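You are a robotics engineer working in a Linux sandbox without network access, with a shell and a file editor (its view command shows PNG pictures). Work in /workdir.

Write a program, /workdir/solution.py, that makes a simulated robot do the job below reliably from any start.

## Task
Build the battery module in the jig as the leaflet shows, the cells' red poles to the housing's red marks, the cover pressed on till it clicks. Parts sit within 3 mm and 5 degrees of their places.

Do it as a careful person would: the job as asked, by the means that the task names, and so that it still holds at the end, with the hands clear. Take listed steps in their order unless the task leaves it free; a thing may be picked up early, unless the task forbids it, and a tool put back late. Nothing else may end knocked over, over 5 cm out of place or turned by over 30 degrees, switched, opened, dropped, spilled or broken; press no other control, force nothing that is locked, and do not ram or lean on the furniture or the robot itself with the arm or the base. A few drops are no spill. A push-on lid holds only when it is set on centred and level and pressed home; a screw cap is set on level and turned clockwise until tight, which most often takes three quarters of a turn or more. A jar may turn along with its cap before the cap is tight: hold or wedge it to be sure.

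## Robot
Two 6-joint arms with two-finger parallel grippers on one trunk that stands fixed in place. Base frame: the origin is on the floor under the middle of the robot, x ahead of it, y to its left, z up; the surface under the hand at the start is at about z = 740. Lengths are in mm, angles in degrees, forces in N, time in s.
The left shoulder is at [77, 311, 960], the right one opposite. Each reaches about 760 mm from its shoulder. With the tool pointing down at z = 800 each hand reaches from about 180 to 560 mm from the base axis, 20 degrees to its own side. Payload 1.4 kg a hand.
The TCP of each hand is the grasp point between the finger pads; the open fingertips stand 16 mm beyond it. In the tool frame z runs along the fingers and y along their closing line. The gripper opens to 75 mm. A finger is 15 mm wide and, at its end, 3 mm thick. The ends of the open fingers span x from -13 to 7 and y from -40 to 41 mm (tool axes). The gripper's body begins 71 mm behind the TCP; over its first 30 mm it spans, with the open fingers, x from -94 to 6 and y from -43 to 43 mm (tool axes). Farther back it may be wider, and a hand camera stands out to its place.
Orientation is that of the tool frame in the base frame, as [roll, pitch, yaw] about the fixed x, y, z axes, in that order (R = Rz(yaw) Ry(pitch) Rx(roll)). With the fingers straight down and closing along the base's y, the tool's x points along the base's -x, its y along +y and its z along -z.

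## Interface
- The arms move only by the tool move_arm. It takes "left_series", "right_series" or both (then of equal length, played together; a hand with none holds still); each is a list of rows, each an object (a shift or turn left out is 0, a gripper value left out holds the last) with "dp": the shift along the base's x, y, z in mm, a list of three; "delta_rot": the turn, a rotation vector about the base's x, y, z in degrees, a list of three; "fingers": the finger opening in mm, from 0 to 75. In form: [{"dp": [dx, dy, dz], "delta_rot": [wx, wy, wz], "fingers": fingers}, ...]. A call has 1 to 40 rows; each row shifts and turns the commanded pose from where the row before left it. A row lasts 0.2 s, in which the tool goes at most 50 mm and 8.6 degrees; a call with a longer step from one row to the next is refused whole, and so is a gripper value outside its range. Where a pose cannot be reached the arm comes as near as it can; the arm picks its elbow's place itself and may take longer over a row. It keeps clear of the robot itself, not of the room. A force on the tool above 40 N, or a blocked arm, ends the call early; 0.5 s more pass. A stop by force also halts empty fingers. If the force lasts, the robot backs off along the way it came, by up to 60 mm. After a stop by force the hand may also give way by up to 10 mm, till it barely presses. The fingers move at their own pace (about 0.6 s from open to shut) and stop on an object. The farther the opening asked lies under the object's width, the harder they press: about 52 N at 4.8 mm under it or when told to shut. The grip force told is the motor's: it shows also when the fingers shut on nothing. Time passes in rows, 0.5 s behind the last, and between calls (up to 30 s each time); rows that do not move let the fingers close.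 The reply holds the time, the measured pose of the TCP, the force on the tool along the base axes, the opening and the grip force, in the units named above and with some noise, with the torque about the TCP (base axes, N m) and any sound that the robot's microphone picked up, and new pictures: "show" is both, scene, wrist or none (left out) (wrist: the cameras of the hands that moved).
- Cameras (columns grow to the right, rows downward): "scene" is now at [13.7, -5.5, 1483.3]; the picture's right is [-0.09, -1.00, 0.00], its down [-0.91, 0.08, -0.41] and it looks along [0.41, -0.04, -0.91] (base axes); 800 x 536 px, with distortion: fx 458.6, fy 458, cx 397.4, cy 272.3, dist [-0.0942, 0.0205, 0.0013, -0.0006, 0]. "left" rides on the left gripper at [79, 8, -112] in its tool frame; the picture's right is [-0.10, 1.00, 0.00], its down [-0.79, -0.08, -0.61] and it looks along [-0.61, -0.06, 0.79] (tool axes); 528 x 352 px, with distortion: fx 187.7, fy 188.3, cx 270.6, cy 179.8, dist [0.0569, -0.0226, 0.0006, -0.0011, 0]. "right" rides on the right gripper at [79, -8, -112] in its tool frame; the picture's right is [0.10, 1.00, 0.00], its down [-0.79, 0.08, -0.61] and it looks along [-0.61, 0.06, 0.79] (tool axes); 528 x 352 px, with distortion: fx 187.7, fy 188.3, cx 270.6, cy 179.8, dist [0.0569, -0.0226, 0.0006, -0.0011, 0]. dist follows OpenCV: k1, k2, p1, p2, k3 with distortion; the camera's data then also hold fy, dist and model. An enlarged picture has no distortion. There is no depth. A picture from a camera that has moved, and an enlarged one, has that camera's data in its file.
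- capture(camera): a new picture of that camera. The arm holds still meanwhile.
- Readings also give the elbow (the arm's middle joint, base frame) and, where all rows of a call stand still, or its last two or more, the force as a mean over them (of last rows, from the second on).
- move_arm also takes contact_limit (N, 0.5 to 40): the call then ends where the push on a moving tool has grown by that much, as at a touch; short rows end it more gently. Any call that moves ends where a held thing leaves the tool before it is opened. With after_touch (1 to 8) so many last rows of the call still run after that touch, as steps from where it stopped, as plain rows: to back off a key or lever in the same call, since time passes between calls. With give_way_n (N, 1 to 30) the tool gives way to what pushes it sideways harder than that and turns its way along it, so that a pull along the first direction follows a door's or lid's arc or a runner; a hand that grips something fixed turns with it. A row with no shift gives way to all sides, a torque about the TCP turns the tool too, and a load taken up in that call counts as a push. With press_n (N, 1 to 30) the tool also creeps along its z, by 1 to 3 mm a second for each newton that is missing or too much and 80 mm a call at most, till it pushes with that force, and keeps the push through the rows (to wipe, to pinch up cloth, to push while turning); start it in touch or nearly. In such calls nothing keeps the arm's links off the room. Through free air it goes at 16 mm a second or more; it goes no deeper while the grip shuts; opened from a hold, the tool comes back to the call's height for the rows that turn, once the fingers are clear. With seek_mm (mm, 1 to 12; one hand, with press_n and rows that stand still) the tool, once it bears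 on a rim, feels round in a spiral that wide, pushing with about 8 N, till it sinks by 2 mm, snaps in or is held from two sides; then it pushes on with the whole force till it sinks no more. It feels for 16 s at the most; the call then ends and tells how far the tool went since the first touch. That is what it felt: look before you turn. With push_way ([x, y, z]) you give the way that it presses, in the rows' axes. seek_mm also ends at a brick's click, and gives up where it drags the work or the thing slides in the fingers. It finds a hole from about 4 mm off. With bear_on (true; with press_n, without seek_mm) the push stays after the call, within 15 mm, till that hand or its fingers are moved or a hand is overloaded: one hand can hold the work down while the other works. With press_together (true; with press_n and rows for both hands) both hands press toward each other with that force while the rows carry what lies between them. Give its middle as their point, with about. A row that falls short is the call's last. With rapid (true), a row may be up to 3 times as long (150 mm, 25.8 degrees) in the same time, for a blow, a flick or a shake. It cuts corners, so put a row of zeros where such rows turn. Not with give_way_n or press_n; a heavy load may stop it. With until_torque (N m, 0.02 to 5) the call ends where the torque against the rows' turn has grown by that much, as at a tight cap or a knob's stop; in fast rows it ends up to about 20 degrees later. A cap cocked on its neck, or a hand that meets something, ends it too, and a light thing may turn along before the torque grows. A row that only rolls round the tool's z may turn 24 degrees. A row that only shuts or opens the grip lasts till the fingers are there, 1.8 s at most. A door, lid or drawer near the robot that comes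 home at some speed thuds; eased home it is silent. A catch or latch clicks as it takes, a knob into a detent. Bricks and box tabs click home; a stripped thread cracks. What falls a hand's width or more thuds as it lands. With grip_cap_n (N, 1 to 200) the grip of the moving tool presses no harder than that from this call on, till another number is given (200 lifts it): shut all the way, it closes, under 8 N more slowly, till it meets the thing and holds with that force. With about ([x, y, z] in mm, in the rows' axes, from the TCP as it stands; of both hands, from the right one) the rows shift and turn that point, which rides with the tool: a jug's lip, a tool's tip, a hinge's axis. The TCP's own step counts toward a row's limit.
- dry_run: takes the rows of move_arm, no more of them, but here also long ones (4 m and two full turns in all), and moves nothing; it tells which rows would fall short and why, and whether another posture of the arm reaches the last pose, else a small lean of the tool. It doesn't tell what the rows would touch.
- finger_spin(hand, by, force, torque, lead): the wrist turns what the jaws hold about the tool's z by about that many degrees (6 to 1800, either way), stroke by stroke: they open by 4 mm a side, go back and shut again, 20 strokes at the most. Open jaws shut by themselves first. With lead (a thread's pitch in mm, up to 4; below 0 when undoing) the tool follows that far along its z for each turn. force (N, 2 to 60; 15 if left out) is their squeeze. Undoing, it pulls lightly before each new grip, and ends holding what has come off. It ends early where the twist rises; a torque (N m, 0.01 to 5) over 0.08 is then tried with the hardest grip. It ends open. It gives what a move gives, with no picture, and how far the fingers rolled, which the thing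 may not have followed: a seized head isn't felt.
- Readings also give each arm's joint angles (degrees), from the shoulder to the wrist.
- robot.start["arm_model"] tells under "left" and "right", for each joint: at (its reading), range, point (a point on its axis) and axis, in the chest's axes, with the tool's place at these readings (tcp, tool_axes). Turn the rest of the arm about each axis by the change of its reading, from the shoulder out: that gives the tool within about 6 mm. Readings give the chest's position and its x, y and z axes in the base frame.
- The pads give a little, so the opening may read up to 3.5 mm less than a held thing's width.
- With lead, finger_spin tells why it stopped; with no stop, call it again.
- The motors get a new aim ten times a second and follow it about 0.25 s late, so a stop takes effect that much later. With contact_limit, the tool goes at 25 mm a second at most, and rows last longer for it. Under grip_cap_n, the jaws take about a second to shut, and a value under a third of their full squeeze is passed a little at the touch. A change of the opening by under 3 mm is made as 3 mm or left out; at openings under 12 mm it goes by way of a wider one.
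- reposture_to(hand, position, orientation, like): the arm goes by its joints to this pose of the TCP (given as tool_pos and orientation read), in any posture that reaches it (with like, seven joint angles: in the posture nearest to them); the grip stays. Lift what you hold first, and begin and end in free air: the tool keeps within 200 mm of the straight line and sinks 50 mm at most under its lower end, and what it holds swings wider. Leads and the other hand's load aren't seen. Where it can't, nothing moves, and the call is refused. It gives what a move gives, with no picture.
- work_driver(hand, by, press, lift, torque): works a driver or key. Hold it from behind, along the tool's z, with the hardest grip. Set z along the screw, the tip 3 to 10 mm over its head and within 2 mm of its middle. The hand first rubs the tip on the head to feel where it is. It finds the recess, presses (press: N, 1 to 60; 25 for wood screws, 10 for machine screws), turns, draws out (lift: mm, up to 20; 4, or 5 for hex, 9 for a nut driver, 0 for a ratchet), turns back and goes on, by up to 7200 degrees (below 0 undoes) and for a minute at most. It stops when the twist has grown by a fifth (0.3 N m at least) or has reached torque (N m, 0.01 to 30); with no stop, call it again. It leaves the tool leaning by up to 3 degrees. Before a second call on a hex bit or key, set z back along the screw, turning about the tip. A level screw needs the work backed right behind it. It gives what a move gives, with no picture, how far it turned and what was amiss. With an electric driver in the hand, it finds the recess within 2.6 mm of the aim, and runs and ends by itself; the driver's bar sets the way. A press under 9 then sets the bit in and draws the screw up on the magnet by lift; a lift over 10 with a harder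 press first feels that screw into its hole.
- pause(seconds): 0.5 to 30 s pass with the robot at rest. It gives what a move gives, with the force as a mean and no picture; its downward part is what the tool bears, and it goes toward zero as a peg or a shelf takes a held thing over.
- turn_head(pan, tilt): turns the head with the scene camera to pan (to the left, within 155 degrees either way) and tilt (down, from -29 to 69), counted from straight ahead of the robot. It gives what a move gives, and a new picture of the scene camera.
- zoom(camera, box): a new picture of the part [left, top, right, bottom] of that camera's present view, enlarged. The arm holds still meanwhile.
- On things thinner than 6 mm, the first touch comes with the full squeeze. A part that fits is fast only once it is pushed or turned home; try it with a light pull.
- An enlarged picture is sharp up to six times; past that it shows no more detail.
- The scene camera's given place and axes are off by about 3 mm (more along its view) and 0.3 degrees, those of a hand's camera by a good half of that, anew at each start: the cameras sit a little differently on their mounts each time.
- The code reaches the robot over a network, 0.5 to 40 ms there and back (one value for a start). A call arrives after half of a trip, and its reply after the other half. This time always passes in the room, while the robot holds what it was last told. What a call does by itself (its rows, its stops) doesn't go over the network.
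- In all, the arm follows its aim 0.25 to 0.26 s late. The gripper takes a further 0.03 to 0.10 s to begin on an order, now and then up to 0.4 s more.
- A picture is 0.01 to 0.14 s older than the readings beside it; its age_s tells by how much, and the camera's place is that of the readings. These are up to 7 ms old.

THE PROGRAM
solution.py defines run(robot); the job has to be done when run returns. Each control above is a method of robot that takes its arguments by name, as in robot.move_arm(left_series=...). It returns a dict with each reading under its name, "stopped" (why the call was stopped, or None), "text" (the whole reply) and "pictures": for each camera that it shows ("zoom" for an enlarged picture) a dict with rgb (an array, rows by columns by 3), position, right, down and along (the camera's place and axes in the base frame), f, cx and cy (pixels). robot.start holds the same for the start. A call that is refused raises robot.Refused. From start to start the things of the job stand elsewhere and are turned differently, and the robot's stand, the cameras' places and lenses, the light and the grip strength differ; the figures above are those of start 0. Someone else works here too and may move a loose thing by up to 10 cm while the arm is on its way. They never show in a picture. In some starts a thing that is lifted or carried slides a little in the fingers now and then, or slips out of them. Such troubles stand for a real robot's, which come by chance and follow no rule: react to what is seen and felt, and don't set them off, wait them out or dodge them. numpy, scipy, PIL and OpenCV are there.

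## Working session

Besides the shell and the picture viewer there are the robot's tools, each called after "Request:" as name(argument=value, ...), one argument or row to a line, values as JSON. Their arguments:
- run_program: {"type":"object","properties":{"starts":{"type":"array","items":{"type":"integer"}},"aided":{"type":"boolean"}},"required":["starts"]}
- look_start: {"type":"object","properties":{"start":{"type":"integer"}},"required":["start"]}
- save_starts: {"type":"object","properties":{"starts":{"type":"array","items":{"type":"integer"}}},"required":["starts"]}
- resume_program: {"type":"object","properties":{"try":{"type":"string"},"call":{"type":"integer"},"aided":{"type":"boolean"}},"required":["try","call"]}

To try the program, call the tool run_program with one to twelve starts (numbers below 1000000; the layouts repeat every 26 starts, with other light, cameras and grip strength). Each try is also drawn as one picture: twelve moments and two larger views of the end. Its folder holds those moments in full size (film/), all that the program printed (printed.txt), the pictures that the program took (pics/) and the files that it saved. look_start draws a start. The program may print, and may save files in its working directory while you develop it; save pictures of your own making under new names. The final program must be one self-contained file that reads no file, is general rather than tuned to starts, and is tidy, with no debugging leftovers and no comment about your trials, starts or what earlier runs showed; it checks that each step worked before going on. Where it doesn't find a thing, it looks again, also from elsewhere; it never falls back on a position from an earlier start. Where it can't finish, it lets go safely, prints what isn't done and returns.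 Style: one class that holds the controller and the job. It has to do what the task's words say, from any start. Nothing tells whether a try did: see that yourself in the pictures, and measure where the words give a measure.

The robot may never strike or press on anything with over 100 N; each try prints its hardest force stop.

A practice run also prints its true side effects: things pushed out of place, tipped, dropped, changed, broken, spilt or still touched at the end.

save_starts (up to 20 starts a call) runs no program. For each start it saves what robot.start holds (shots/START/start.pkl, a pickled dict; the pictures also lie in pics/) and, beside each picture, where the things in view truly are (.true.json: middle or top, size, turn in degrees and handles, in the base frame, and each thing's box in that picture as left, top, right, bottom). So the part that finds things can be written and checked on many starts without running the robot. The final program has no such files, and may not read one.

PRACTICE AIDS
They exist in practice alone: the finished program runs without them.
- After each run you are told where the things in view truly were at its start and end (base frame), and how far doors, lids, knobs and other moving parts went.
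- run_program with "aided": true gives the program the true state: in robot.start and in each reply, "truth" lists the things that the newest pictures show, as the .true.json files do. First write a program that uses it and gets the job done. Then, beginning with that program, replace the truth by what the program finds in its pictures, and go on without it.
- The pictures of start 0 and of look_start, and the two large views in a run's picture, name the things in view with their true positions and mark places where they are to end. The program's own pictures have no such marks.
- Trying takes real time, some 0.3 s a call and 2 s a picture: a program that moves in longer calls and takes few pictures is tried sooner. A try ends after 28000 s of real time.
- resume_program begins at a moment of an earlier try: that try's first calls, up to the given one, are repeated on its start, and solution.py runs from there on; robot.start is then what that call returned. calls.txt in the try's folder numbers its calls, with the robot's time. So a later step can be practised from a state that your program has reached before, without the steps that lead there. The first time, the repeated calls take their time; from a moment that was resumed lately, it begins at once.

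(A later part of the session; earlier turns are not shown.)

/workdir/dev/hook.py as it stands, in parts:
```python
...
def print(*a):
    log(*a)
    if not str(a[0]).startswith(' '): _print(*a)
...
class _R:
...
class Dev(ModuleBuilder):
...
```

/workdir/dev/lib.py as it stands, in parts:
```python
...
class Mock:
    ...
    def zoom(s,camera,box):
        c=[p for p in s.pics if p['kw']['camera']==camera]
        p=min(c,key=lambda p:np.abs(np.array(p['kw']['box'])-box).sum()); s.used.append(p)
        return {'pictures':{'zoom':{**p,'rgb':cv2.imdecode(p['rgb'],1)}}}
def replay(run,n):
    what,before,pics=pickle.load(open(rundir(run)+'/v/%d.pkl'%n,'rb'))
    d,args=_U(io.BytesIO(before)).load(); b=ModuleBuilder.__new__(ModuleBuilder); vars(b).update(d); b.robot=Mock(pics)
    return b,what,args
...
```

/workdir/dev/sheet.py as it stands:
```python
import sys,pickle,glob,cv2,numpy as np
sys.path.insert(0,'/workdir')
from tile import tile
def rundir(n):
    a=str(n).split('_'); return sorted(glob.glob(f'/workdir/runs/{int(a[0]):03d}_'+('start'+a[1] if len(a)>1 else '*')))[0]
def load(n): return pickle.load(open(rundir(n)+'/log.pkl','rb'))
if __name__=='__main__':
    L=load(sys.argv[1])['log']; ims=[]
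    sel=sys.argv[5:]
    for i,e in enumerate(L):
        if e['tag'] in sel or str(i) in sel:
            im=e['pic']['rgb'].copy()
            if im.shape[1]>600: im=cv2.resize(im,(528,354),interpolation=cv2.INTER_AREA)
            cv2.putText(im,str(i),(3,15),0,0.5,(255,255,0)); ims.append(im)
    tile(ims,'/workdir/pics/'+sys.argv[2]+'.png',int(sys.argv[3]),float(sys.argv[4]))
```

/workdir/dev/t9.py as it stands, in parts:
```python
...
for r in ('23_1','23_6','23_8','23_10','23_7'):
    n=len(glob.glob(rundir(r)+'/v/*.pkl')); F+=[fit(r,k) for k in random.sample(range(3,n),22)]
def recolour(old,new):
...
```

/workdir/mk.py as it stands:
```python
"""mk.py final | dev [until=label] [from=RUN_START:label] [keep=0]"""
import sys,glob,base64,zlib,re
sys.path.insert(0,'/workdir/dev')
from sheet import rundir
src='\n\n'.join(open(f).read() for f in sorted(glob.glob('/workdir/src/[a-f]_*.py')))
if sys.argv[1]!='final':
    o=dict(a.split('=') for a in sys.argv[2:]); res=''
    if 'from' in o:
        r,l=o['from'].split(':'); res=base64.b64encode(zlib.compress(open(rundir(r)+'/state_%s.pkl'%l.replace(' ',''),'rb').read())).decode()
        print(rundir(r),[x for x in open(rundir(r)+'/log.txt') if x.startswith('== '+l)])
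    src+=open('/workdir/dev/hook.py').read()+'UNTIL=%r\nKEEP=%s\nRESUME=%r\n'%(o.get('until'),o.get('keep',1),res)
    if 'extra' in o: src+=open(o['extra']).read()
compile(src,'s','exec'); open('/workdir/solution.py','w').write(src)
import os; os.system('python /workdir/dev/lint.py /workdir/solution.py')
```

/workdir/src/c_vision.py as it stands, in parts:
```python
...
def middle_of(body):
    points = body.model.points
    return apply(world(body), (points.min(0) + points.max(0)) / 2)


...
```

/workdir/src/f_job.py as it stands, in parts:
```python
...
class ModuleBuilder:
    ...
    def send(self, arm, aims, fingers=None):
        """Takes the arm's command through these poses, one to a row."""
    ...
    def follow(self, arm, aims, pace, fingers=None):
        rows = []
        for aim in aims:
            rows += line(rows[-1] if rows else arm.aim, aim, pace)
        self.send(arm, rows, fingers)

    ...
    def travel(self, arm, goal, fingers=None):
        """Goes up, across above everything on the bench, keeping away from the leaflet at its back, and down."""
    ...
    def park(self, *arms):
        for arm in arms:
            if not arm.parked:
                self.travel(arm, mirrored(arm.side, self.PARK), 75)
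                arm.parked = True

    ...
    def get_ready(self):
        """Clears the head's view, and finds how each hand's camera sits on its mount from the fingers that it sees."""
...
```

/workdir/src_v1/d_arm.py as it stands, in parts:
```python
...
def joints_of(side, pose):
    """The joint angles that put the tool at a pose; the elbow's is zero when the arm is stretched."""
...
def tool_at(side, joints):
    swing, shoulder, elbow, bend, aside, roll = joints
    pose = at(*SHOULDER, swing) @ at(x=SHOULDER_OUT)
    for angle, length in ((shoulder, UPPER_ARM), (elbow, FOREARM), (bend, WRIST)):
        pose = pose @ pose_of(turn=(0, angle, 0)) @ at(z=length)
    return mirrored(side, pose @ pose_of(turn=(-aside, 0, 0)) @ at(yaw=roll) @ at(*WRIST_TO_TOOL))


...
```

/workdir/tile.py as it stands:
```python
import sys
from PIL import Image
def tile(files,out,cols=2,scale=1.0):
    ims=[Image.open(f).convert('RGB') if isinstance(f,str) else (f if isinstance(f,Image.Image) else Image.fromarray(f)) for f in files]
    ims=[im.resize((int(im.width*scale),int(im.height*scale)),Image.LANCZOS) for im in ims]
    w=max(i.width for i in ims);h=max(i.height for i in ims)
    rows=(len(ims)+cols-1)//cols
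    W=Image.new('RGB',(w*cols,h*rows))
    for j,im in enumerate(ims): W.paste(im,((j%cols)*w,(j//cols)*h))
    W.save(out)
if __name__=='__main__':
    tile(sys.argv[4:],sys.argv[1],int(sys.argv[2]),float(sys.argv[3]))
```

```bash
cd /workdir/dev; cat > t15.py <<'EOF'
from lib import *
import collections
acc=collections.defaultdict(list)
for run in ('26_3','26_7','26_9','26_11'):
  for n in range(1,len(glob.glob(rundir(run)+'/v/*.pkl'))):
    b,what,args=replay(run,n); P=b.robot.pics
    if what!='look' or len(P)<2 or not args[0].held: continue
    arm=args[0]; m=middle_of(arm.held); c=[]
    for p in P:
        T=[t['centre'] for t in (p['truth']['things'] if isinstance(p['truth'],dict) else p['truth']) if arm.held.name.split()[-1] == t['name'].split()[-1] and np.linalg.norm(m-t['centre'])<25]
        if T: c.append(min(T,key=lambda t:np.linalg.norm(m-t)))
    if len(c)==2: acc[run,min(60,int(joints_of(arm.side,arm.read)[2]//10*10))].append(np.linalg.norm(np.subtract(*c)))
for k,v in sorted(acc.items()): print(*k,len(v),np.percentile(v,[50,90,100]).round(1),end=' | ')
EOF
python t15.py
cat > x_osc.py <<'EOF'
def run(robot):
    d=Dev(_R(robot,0)); d.get_ready(); a=d.arms['right']; out=[]
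    r=robot.dry_run(right_series=[{'dp':[0,0,0]}]); print(list(r), r['text'][:200])
    def trace(tag,n=14):
        L=[(d.reply['clock'],d.reply['right_joint angles'],d.reply['right_tool_pos'],d.reply['right_ft_force'])]
        for k in range(n):
            time.sleep(.08); r=robot.zoom(camera='right',box=[0,0,100,66]); L.append((r.get('clock'),r.get('right_joint angles'),r.get('right_tool_pos'),r.get('right_ft_force'),r['pictures']['zoom']['position'],r['pictures']['zoom']['along']))
        out.append((tag,L)); pickle.dump(out,open('osc.pkl','wb'))
    q=lambda e:tool_at('right',[26,70-.6*e,e,102-.4*e,24,-67])
    d.travel(a,q(50)); 
    for e0,e1,rows in ((50,40,3),(30,20,3),(20,10,3),(10,22,3),(22,10,10),(10,22,10)):
        d.follow(a,[q(e0)],1); robot.pause(seconds=3)
        d.send(a,[q(e) for e in np.linspace(e0,e1,rows+1)[1:]]); trace((e0,e1,rows))
    d.park(a)
EOF
cd ..; python mk.py dev extra=dev/x_osc.py
```

```text
26_11 20 8 [0.  1.4 1.4] | 26_11 30 104 [0.  1.  2.4] | 26_11 40 465 [0. 0. 3.] | 26_11 50 42 [0.  1.4 1.7] | 26_11 60 109 [0.  1.4 2.2] | 26_3 10 14 [ 0.   1.3 19.1] | 26_3 20 79 [0.  1.  1.7] | 26_3 30 58 [0.  0.3 2.4] | 26_3 40 32 [0.  1.  1.4] | 26_3 50 40 [0.  1.4 2. ] | 26_3 60 124 [0.  1.  2.2] | 26_7 0 11 [ 8.3 11.8 14.2] | 26_7 10 23 [ 1.4 11.8 14.8] | 26_7 20 35 [0.  1.2 3.7] | 26_7 30 8 [0.  1.4 2.4] | 26_7 40 64 [0.  1.  2.2] | 26_7 50 32 [0.  1.4 2.2] | 26_7 60 20 [0. 1. 3.] | 26_9 30 12 [0.  1.4 1.4] | 26_9 40 61 [0.  1.  1.4] | 26_9 50 36 [0.  1.2 1.7] | 26_9 60 319 [0.  0.2 2.2] | 
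```

Request:
run_program(
  starts=[7],
  aided=true,
)

```text
start 7: the program ran to its end; ended at 64 s after 110 calls; force stops 0; side effects: none; picture: runs/027_start7/film.png
truly, at the start (base frame, mm): prismatic cell middle [396.0, 190.0, 783.0], turned -94.0 degrees; prismatic cell middle [483.0, 215.0, 783.0], turned -84.0 degrees; prismatic cell middle [381.0, 41.0, 783.0], turned -74.0 degrees; prismatic cell middle [504.0, 117.0, 783.0], turned -83.0 degrees; cell separator middle [620.0, 231.0, 777.0], turned -90.0 degrees; cell separator middle [620.0, 184.0, 777.0], turned -90.0 degrees; cell separator middle [620.0, 139.0, 777.0], turned -90.0 degrees; pole frame middle [637.0, -232.0, 746.0], turned -118.0 degrees; sense board middle [529.0, -245.0, 762.0], turned -90.0 degrees; bus bar middle [497.0, -221.0, 757.0], turned -87.0 degrees; bus bar middle [477.0, -304.0, 757.0], turned -89.0 degrees; bus bar middle [491.0, -367.0, 757.0], turned -89.0 degrees; red terminal pillar middle [529.0, -330.0, 764.0], turned -90.0 degrees; black terminal pillar middle [529.0, -380.0, 764.0], turned -90.0 degrees; vented cover middle [643.0, -373.0, 777.0], turned -99.0 degrees
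truly, at the end (base frame, mm): prismatic cell middle [396.0, 190.0, 783.0], turned -94.0 degrees; prismatic cell middle [483.0, 215.0, 783.0], turned -84.0 degrees; prismatic cell middle [381.0, 41.0, 783.0], turned -74.0 degrees; prismatic cell middle [504.0, 117.0, 783.0], turned -83.0 degrees; cell separator middle [620.0, 231.0, 777.0], turned -90.0 degrees; cell separator middle [620.0, 184.0, 777.0], turned -90.0 degrees; cell separator middle [620.0, 139.0, 777.0], turned -90.0 degrees; pole frame middle [637.0, -232.0, 746.0], turned -118.0 degrees; sense board middle [529.0, -245.0, 762.0], turned -90.0 degrees; bus bar middle [497.0, -221.0, 757.0], turned -87.0 degrees; bus bar middle [477.0, -304.0, 757.0], turned -89.0 degrees; bus bar middle [491.0, -367.0, 757.0], turned -89.0 degrees; red terminal pillar middle [529.0, -330.0, 764.0], turned -90.0 degrees; black terminal pillar middle [529.0, -380.0, 764.0], turned -90.0 degrees; vented cover middle [643.0, -373.0, 777.0], turned -99.0 degrees
['stopped', 'text', 'every row is in reach', 'truth', 'pictures'] every row is in reach
```

```bash
cd /workdir; ls; ls src dev runs | head -120; wc -l src/*
```

```text
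dev
l.sh
m.sh
mk.py
n.sh
pics
runs
shots
solution.py
src
src_v1
start0
tile.py
v.py
dev:
arm7.pkl
arm7_0.pkl
arm7_3.pkl
arm7_7.pkl
arm8_0.pkl
arm8_3.pkl
base.py
bundle.py
cams.pkl
ed.py
fr.py
hook.py
hook_v1.py
lib.py
lint.py
meas.py
mock.py
mv.py
params.json
plot.py
pmodels.py
r1.py
refit.py
s1.py
s2.py
sheet.py
show.py
sight.pkl
sight.py
sight2.py
sv.py
sv_22_0.pkl
sv_22_2.pkl
sv_23_1.pkl
sv_23_10.pkl
sv_23_11.pkl
sv_23_3.pkl
sv_23_4.pkl
sv_23_5.pkl
sv_23_6.pkl
sv_23_7.pkl
sv_23_8.pkl
sv_23_9.pkl
t.py
t1.py
t10.py
t11.py
t12.py
t13.py
t14.py
t15.py
t2.py
t3.py
t316.py
t4.py
t5.py
t6.py
t7.py
t8.py
t9.py
x_fric.py
x_id.py
x_osc.py
x_press.py

runs:
002_start0
003_start0
004_start2
005_start0
006_start0
007_start0
007_start3
007_start7
008_start0
008_start3
009_start13
009_start2
009_start6
009_start8
010_start0
011_start0
012_start0
013_start0
014_start0
015_start0
016_start0
017_start0
018_start0
019_start0
020_start0
021_start0
022_start0
022_start1
022_start2
022_start3
023_start1
023_start10
023_start11
023_start3
023_start4
023_start5
023_start6
023_start7
023_start8
023_start9
024_start3
024_start7
025_start4
025_start5
026_start11
026_start3
026_start7
026_start9
027_start7

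src:
a_geom.py
b_models.py
  154 src/a_geom.py
  129 src/b_models.py
  436 src/c_vision.py
  134 src/d_arm.py
   73 src/e_plan.py
  694 src/f_job.py
 1620 total
```

```bash
cd /workdir; cat src/a_geom.py src/b_models.py
```

```text
"""Builds the four-cell battery module in its jig.

The arms' readings are too coarse for these fits, so every grasp and every insertion is steered by
pictures: solid models of the parts are fitted to the edges that the cameras show.
Lengths are in mm and angles in degrees; a pose is a 4 x 4 matrix.
"""
import re
from itertools import product
from types import SimpleNamespace as Record

import cv2
import numpy as np
from scipy.spatial import ConvexHull
from scipy.spatial.transform import Rotation

BENCH_Z = 740.0
UP = np.array([0.0, 0.0, 1.0])


# ---------------------------------------------------------------------------------------- poses

def unit(v):
    return v / np.maximum(np.linalg.norm(v, axis=-1, keepdims=True), 1e-9)


def pose_of(shift=(0, 0, 0), turn=(0, 0, 0)):
    pose = np.eye(4)
    pose[:3, :3] = Rotation.from_rotvec(np.array(turn, float), degrees=True).as_matrix()
    pose[:3, 3] = shift
    return pose


def at(x=0.0, y=0.0, z=0.0, yaw=0.0):
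    return pose_of((x, y, z), (0, 0, yaw))


def inverse(pose):
    return np.linalg.inv(pose)


def apply(pose, points):
    return np.asarray(points, float) @ pose[:3, :3].T + pose[:3, 3]


def turn_of(pose):
    return Rotation.from_matrix(pose[:3, :3]).as_rotvec(degrees=True)


def twist_of(pose):
    return np.r_[pose[:3, 3], turn_of(pose)]


def yaw_of(pose):
    return np.degrees(np.arctan2(-pose[0, 1], pose[1, 1]))


def upright(pose):
    return pose[2, 2] > 0.9


def wrap(angle, period=360.0):
    return (angle + period / 2) % period - period / 2


def difference(goal, pose):
    """The shift and the turn, along the base's axes, that take pose to goal."""
    return np.r_[goal[:3, 3] - pose[:3, 3], turn_of(goal @ inverse(pose))]


def moved(pose, step):
    out = pose_of(turn=step[3:]) @ pose
    out[:3, 3] = pose[:3, 3] + step[:3]
    return out


def tool_pose(position, yaw=0.0, tilt=0.0):
    """Fingers down, tilted about their closing line so that they point away from the hand's camera."""
    return at(*position, yaw) @ pose_of(turn=(0, 180 - tilt, 0))


# --------------------------------------------------------------------------------- solid models

def solid(points, colour, holes=()):
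    """A convex solid, with upright round holes (x, y, radius). Without a colour it only hides things."""
    points = np.array(points, float)
    hull = ConvexHull(points)
    normals = hull.equations[:, :3]
    edges, sides = [], []
    for i, (corners, others) in enumerate(zip(hull.simplices, hull.neighbors)):
        for k, j in enumerate(others):
            if i < j and normals[i] @ normals[j] < 0.9999:
                edges.append(np.delete(corners, k))
                sides.append((normals[i], normals[j]))
    top, bottom = points[:, 2].max(), points[:, 2].min()
    for (x, y, radius), (z, sign) in product(holes, ((top, 1), (bottom, -1))):
        rim = ring(x, y, radius, z, 40)
        for k, corner in enumerate(rim):
            edges.append((len(points) + k, len(points) + (k + 1) % len(rim)))
            sides.append((sign * UP, unit((x, y, z) - corner)))
        points = np.vstack([points, rim])
    return Record(points=points, edges=np.array(edges), sides=np.array(sides), holes=holes,
                  planes=np.unique(hull.equations.round(5), axis=0),
                  colour=np.array(colour if colour else [np.nan] * 3, float))


def ring(x, y, radius, z, corners=20):
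    angle = np.arange(corners) * 2 * np.pi / corners
    return np.c_[x + radius * np.cos(angle), y + radius * np.sin(angle), np.full(corners, z)]


def post(x, y, profile, colour):
    """An upright round solid; the profile lists (radius, z)."""
    return solid(np.vstack([ring(x, y, radius, z) for radius, z in profile]), colour)


def block(xs, ys, zs, colour, bevel=0.0, holes=()):
    """A box between the given limits; a single number stands for minus and plus that much."""
    limits = np.array([sorted(v) if np.ndim(v) else (-v, v) for v in (xs, ys, zs)], float)
    corners = np.array(list(product(*limits)))
    if bevel:
        inward = np.sign(limits.mean(1) - corners) * bevel
        corners = np.vstack([corners + inward * (1 - axis) for axis in np.eye(3)])
    return solid(corners, colour, holes)


def around(middle, half):
    return middle - half, middle + half


def model_of(solids):
    first = np.cumsum([0] + [len(s.points) for s in solids])
    return Record(solids=solids, first=first[:-1], points=np.vstack([s.points for s in solids]),
                  edges=np.vstack([s.edges + n for s, n in zip(solids, first)]),
                  sides=np.vstack([s.sides for s in solids]))


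def body_of(name, model=None, pose=None, parent=None):
    """A model, or a bare frame, whose pose is counted from its parent's."""
    return Record(identity=object(), name=name, model=model, pose=np.eye(4) if pose is None else pose, parent=parent)


def world(body):
    return np.eye(4) if body is None else world(body.parent) @ body.pose


def attach(body, parent):
    """Lets a body ride on another from now on, or on none, without moving it."""
    body.pose, body.parent = inverse(world(parent)) @ world(body), parent


def rides_on(body, carrier):
    return body is not None and (body is carrier or rides_on(body.parent, carrier))


# ------------------------------------------------------------------------- the things of the job
# A part's origin lies in the middle of its underside, a plate's in the middle of its top face.
# x runs from the module's front (the side with the marks) to its back, y along the row of cells.

MAT, METAL, DARK, BLACK = (52, 106, 80), (165, 165, 168), (58, 60, 64), (36, 36, 36)
RED, YELLOW, WHITE, BLUE = (185, 38, 38), (205, 190, 20), (205, 205, 195), (32, 92, 175)
GREY, ORANGE, COPPER, GREEN = (172, 176, 180), (225, 108, 28), (130, 62, 28), (38, 104, 62)
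GOLD, BEIGE, SLATE, STEEL = (180, 145, 65), (222, 217, 183), (92, 95, 99), (190, 190, 192)
PITCH, POLE_X, PIN_Y, RACK_PITCH = 27.0, 17.0, 36.0, 45.0
CELL_YS = PITCH * np.array([1.5, 0.5, -0.5, -1.5])
RACK_SLOTS = [at(y=k * RACK_PITCH) for k in (-1, 0, 1)]
SIGNS = (-1, 1)


def plate(half_x, half_y, colour):
    solids = [block(half_x, half_y, (-8, 0), colour, 1.6)]
    for i, j in product(SIGNS, SIGNS):
        x, y = i * (half_x - 8), j * (half_y - 8)
        solids += [post(x, y, [(3.5, 0), (3.5, 0.7), (2.7, 1.5)], (150, 150, 148)),
                   post(x, y, [(1.7, 1.5), (1.7, 1.6)], BLACK)]
    return solids


def jig_solids():
    solids = plate(58, 88, METAL) + [block((-54.7, -44), 34.85, (0, 0.1), YELLOW)]
    for i, j in product(SIGNS, SIGNS):
        solids += [block((i * 18.6, i * 40.3), (j * 59.1, j * 66.4), (0, 11.8), DARK, 1),
                   block((i * 33, i * 40.3), (j * 45, j * 59.1), (0, 11.8), DARK, 1)]
    return solids


def housing_solids():
    solids = [block(28, 52, (0, 4), (22, 22, 24))]
    end_wall = ((58, 0), (58, 100.3), (55, 101.5), (52, 100.3), (52, 0))
    side_wall = ((32, 0), (32, 43.6), (28.8, 43.6), (27.7, 42.4), (27.7, 0))
    for s in SIGNS:
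        solids += [solid([(x, s * y, z) for x in (-27.4, 27.4) for y, z in end_wall], DARK),
                   solid([(s * x, y, z) for y in (-58, 58) for x, z in side_wall], DARK)]
    solids += [block(28, around(k * PITCH, 1.4), (4, 15.5), BLACK) for k in (-1, 0, 1)]
    solids += [block((-32.2, -32), around(y, 5.1), around(31.2, 1.15), (255, 255, 255)) for y in CELL_YS]
    for y in CELL_YS[::2]:
        solids += [block((-32.1, -32), around(y, 8.1), around(31.2, 8.1), (225, 50, 50)),
                   block((-32.2, -32), around(y, 1.15), around(31.2, 5.1), (255, 255, 255))]
    return solids


def rack_solids():
    return plate(40, 70, METAL) + [block(22, around(k * RACK_PITCH + s * 5.25, 3), (0, 14.2), BLACK, 1.3)
                                   for k in (-1, 0, 1) for s in SIGNS]


def separator_solids(y=0.0):
    return [block(26.8, around(y, 1.8), (0, 57.8), BEIGE)]


def tray_solids():
    return plate(52, 115, SLATE) + [block(around(22.2, 5.5), around(48.75, 38.5), (0, 7), None)]


def cell_solids():
    solids = [block(27.1, 11, (0, 71.6), BLUE, 0.55), block(26, 10.1, (70, 71.65), (150, 150, 153)),
              post(0, 0, [(4, 71), (4, 71.8)], (120, 120, 115))]
    for x, colour in ((-POLE_X, RED), (POLE_X, BLACK)):
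        solids += [block(around(x, 6), 6, (70, 74.4), colour, 0.6),
                   post(x, 0, [(3.5, 73.4), (3.5, 83.6), (2.2, 85)], STEEL)]
    return solids


def frame_solids():
    webs = np.r_[51, (CELL_YS[:, None] + (6.9, -6.9)).ravel(), -51].reshape(-1, 2)
    solids = [block(10.1, 51, (0, 2.9), WHITE)] + [block(23.9, ys, (0, 2.9), WHITE) for ys in webs]
    for s in SIGNS:
        solids += [block((s * 23.9, s * 28), 51, (0, 2.9), WHITE), block((s * 25.1, s * 28), 51, (2.1, 12), WHITE, 0.8),
                   post(0, s * PIN_Y, [(2, 2.9), (2, 8.9), (0.3, 10.6)], WHITE)]
    return solids


def board_solids():
    solids = [block(7.7, 42, (0, 1.2), GREEN, holes=[(0, s * PIN_Y, 2.7) for s in SIGNS]),
              block(6.5, (5, 27), (1.2, 13.3), (225, 225, 225), 0.9), block(4, (7, 25), (13.3, 13.4), BLACK),
              block(4.5, (-12.5, -3.5), (1.2, 2.4), BLACK)]
    return solids + [block(around(s * 4, 1.4), around(-17 - 3.6 * k, 0.9), (1.2, 2), GOLD if k % 2 else BLACK)
                     for s in SIGNS for k in range(4)]


def bar_solids():
    return [block(6.7, 20.4, (0, 2.7), COPPER, holes=[(0, s * PITCH / 2, 4.3) for s in SIGNS]),
            block(6.8, 5.5, (2.9, 18), ORANGE, 2)]


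def pillar_solids(colour):
    return [post(0, 0, [(6.8, 0), (6.8, 31.5), (5, 33.3)], colour), post(0, 0, [(4, 33.3), (4, 33.6)], GOLD),
            post(0, 0, [(2, 33.3), (2, 33.7)], BLACK)]


def cover_solids():
    holes = [(-POLE_X, y, 9.1) for y in CELL_YS[[0, 3]]]
    solids = [block(32, 61.5, (58, 61), GREY, holes=holes), block(around(4.1, 10), 23, (61, 74), GREY, 1.9),
              block((-32.1, -32), (-10.1, 46), (11.75, 47.8), (225, 232, 225)),
              solid([(x, y, z) for x in (-32.2, -32) for y, z in ((-46.7, 18.3), (-21.6, 18.3), (-34.2, 41.4))], BLACK)]
    for s, hole, colour in zip((1, -1), holes, (RED, BLACK)):
        solids += [block((s * 29, s * 32), 61.5, (0, 58), GREY), block(29, (s * 58.5, s * 61.5), (47.7, 58), GREY),
                   solid(np.vstack([ring(*hole[:2], 12.6, z) for z in (61, 61.1)]), colour, [hole])]
    return solids + [block(around(4.1 + 3.5 * k, 0.9), 18, (74, 74.1), BLACK) for k in (-1.5, -0.5, 0.5, 1.5)]


def finger_solids(side):
    """A finger in the tool's frame, from sections: z, least and greatest x, inner and outer y."""
    sections = [(14.6, -6, 6.1, 0, 2.4), (-15.6, -28, 9.2, -0.1, 5.6), (-30, -34.7, 8.6, -0.4, 11.7),
                (-52, -59.3, 8, 1.9, 22.3), (-75, -94, 8, 1.9, 25)]
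    return [solid([(x, side * y, z) for z, *limits in sections[k:k + 2] for x in limits[:2] for y in limits[2:]],
                  (45, 45, 45) if k < 3 else None) for k in range(4)]


def palm_solids():
    """The gripper's body, the wrist, the camera's bracket and the camera."""
    return [block((-94, 6), 45, (-101, -71), None), post(-44, 0, [(38, -200), (38, -101)], None),
            block((-10, 75), 15, (-140, -118), None), block((72, 108), 24, (-142, -108), None)]


MODELS = {name: model_of(solids) for name, solids in {
    "jig": jig_solids(), "housing": housing_solids(), "full jig": jig_solids() + housing_solids(),
    "rack": rack_solids(), "tray": tray_solids(), "cell": cell_solids(),
    "full rack": sum((separator_solids(k * RACK_PITCH) for k in (-1, 0, 1)), rack_solids()),
    "separator": separator_solids(), "frame": frame_solids(), "board": board_solids(),
    "bar": bar_solids(), "red pillar": pillar_solids(RED), "black pillar": pillar_solids(BLACK),
    "cover": cover_solids(), "finger +": finger_solids(1), "finger -": finger_solids(-1), "palm": palm_solids(),
    "link": [block(42, 42, (-40, 300), None)],
}.items()}
```

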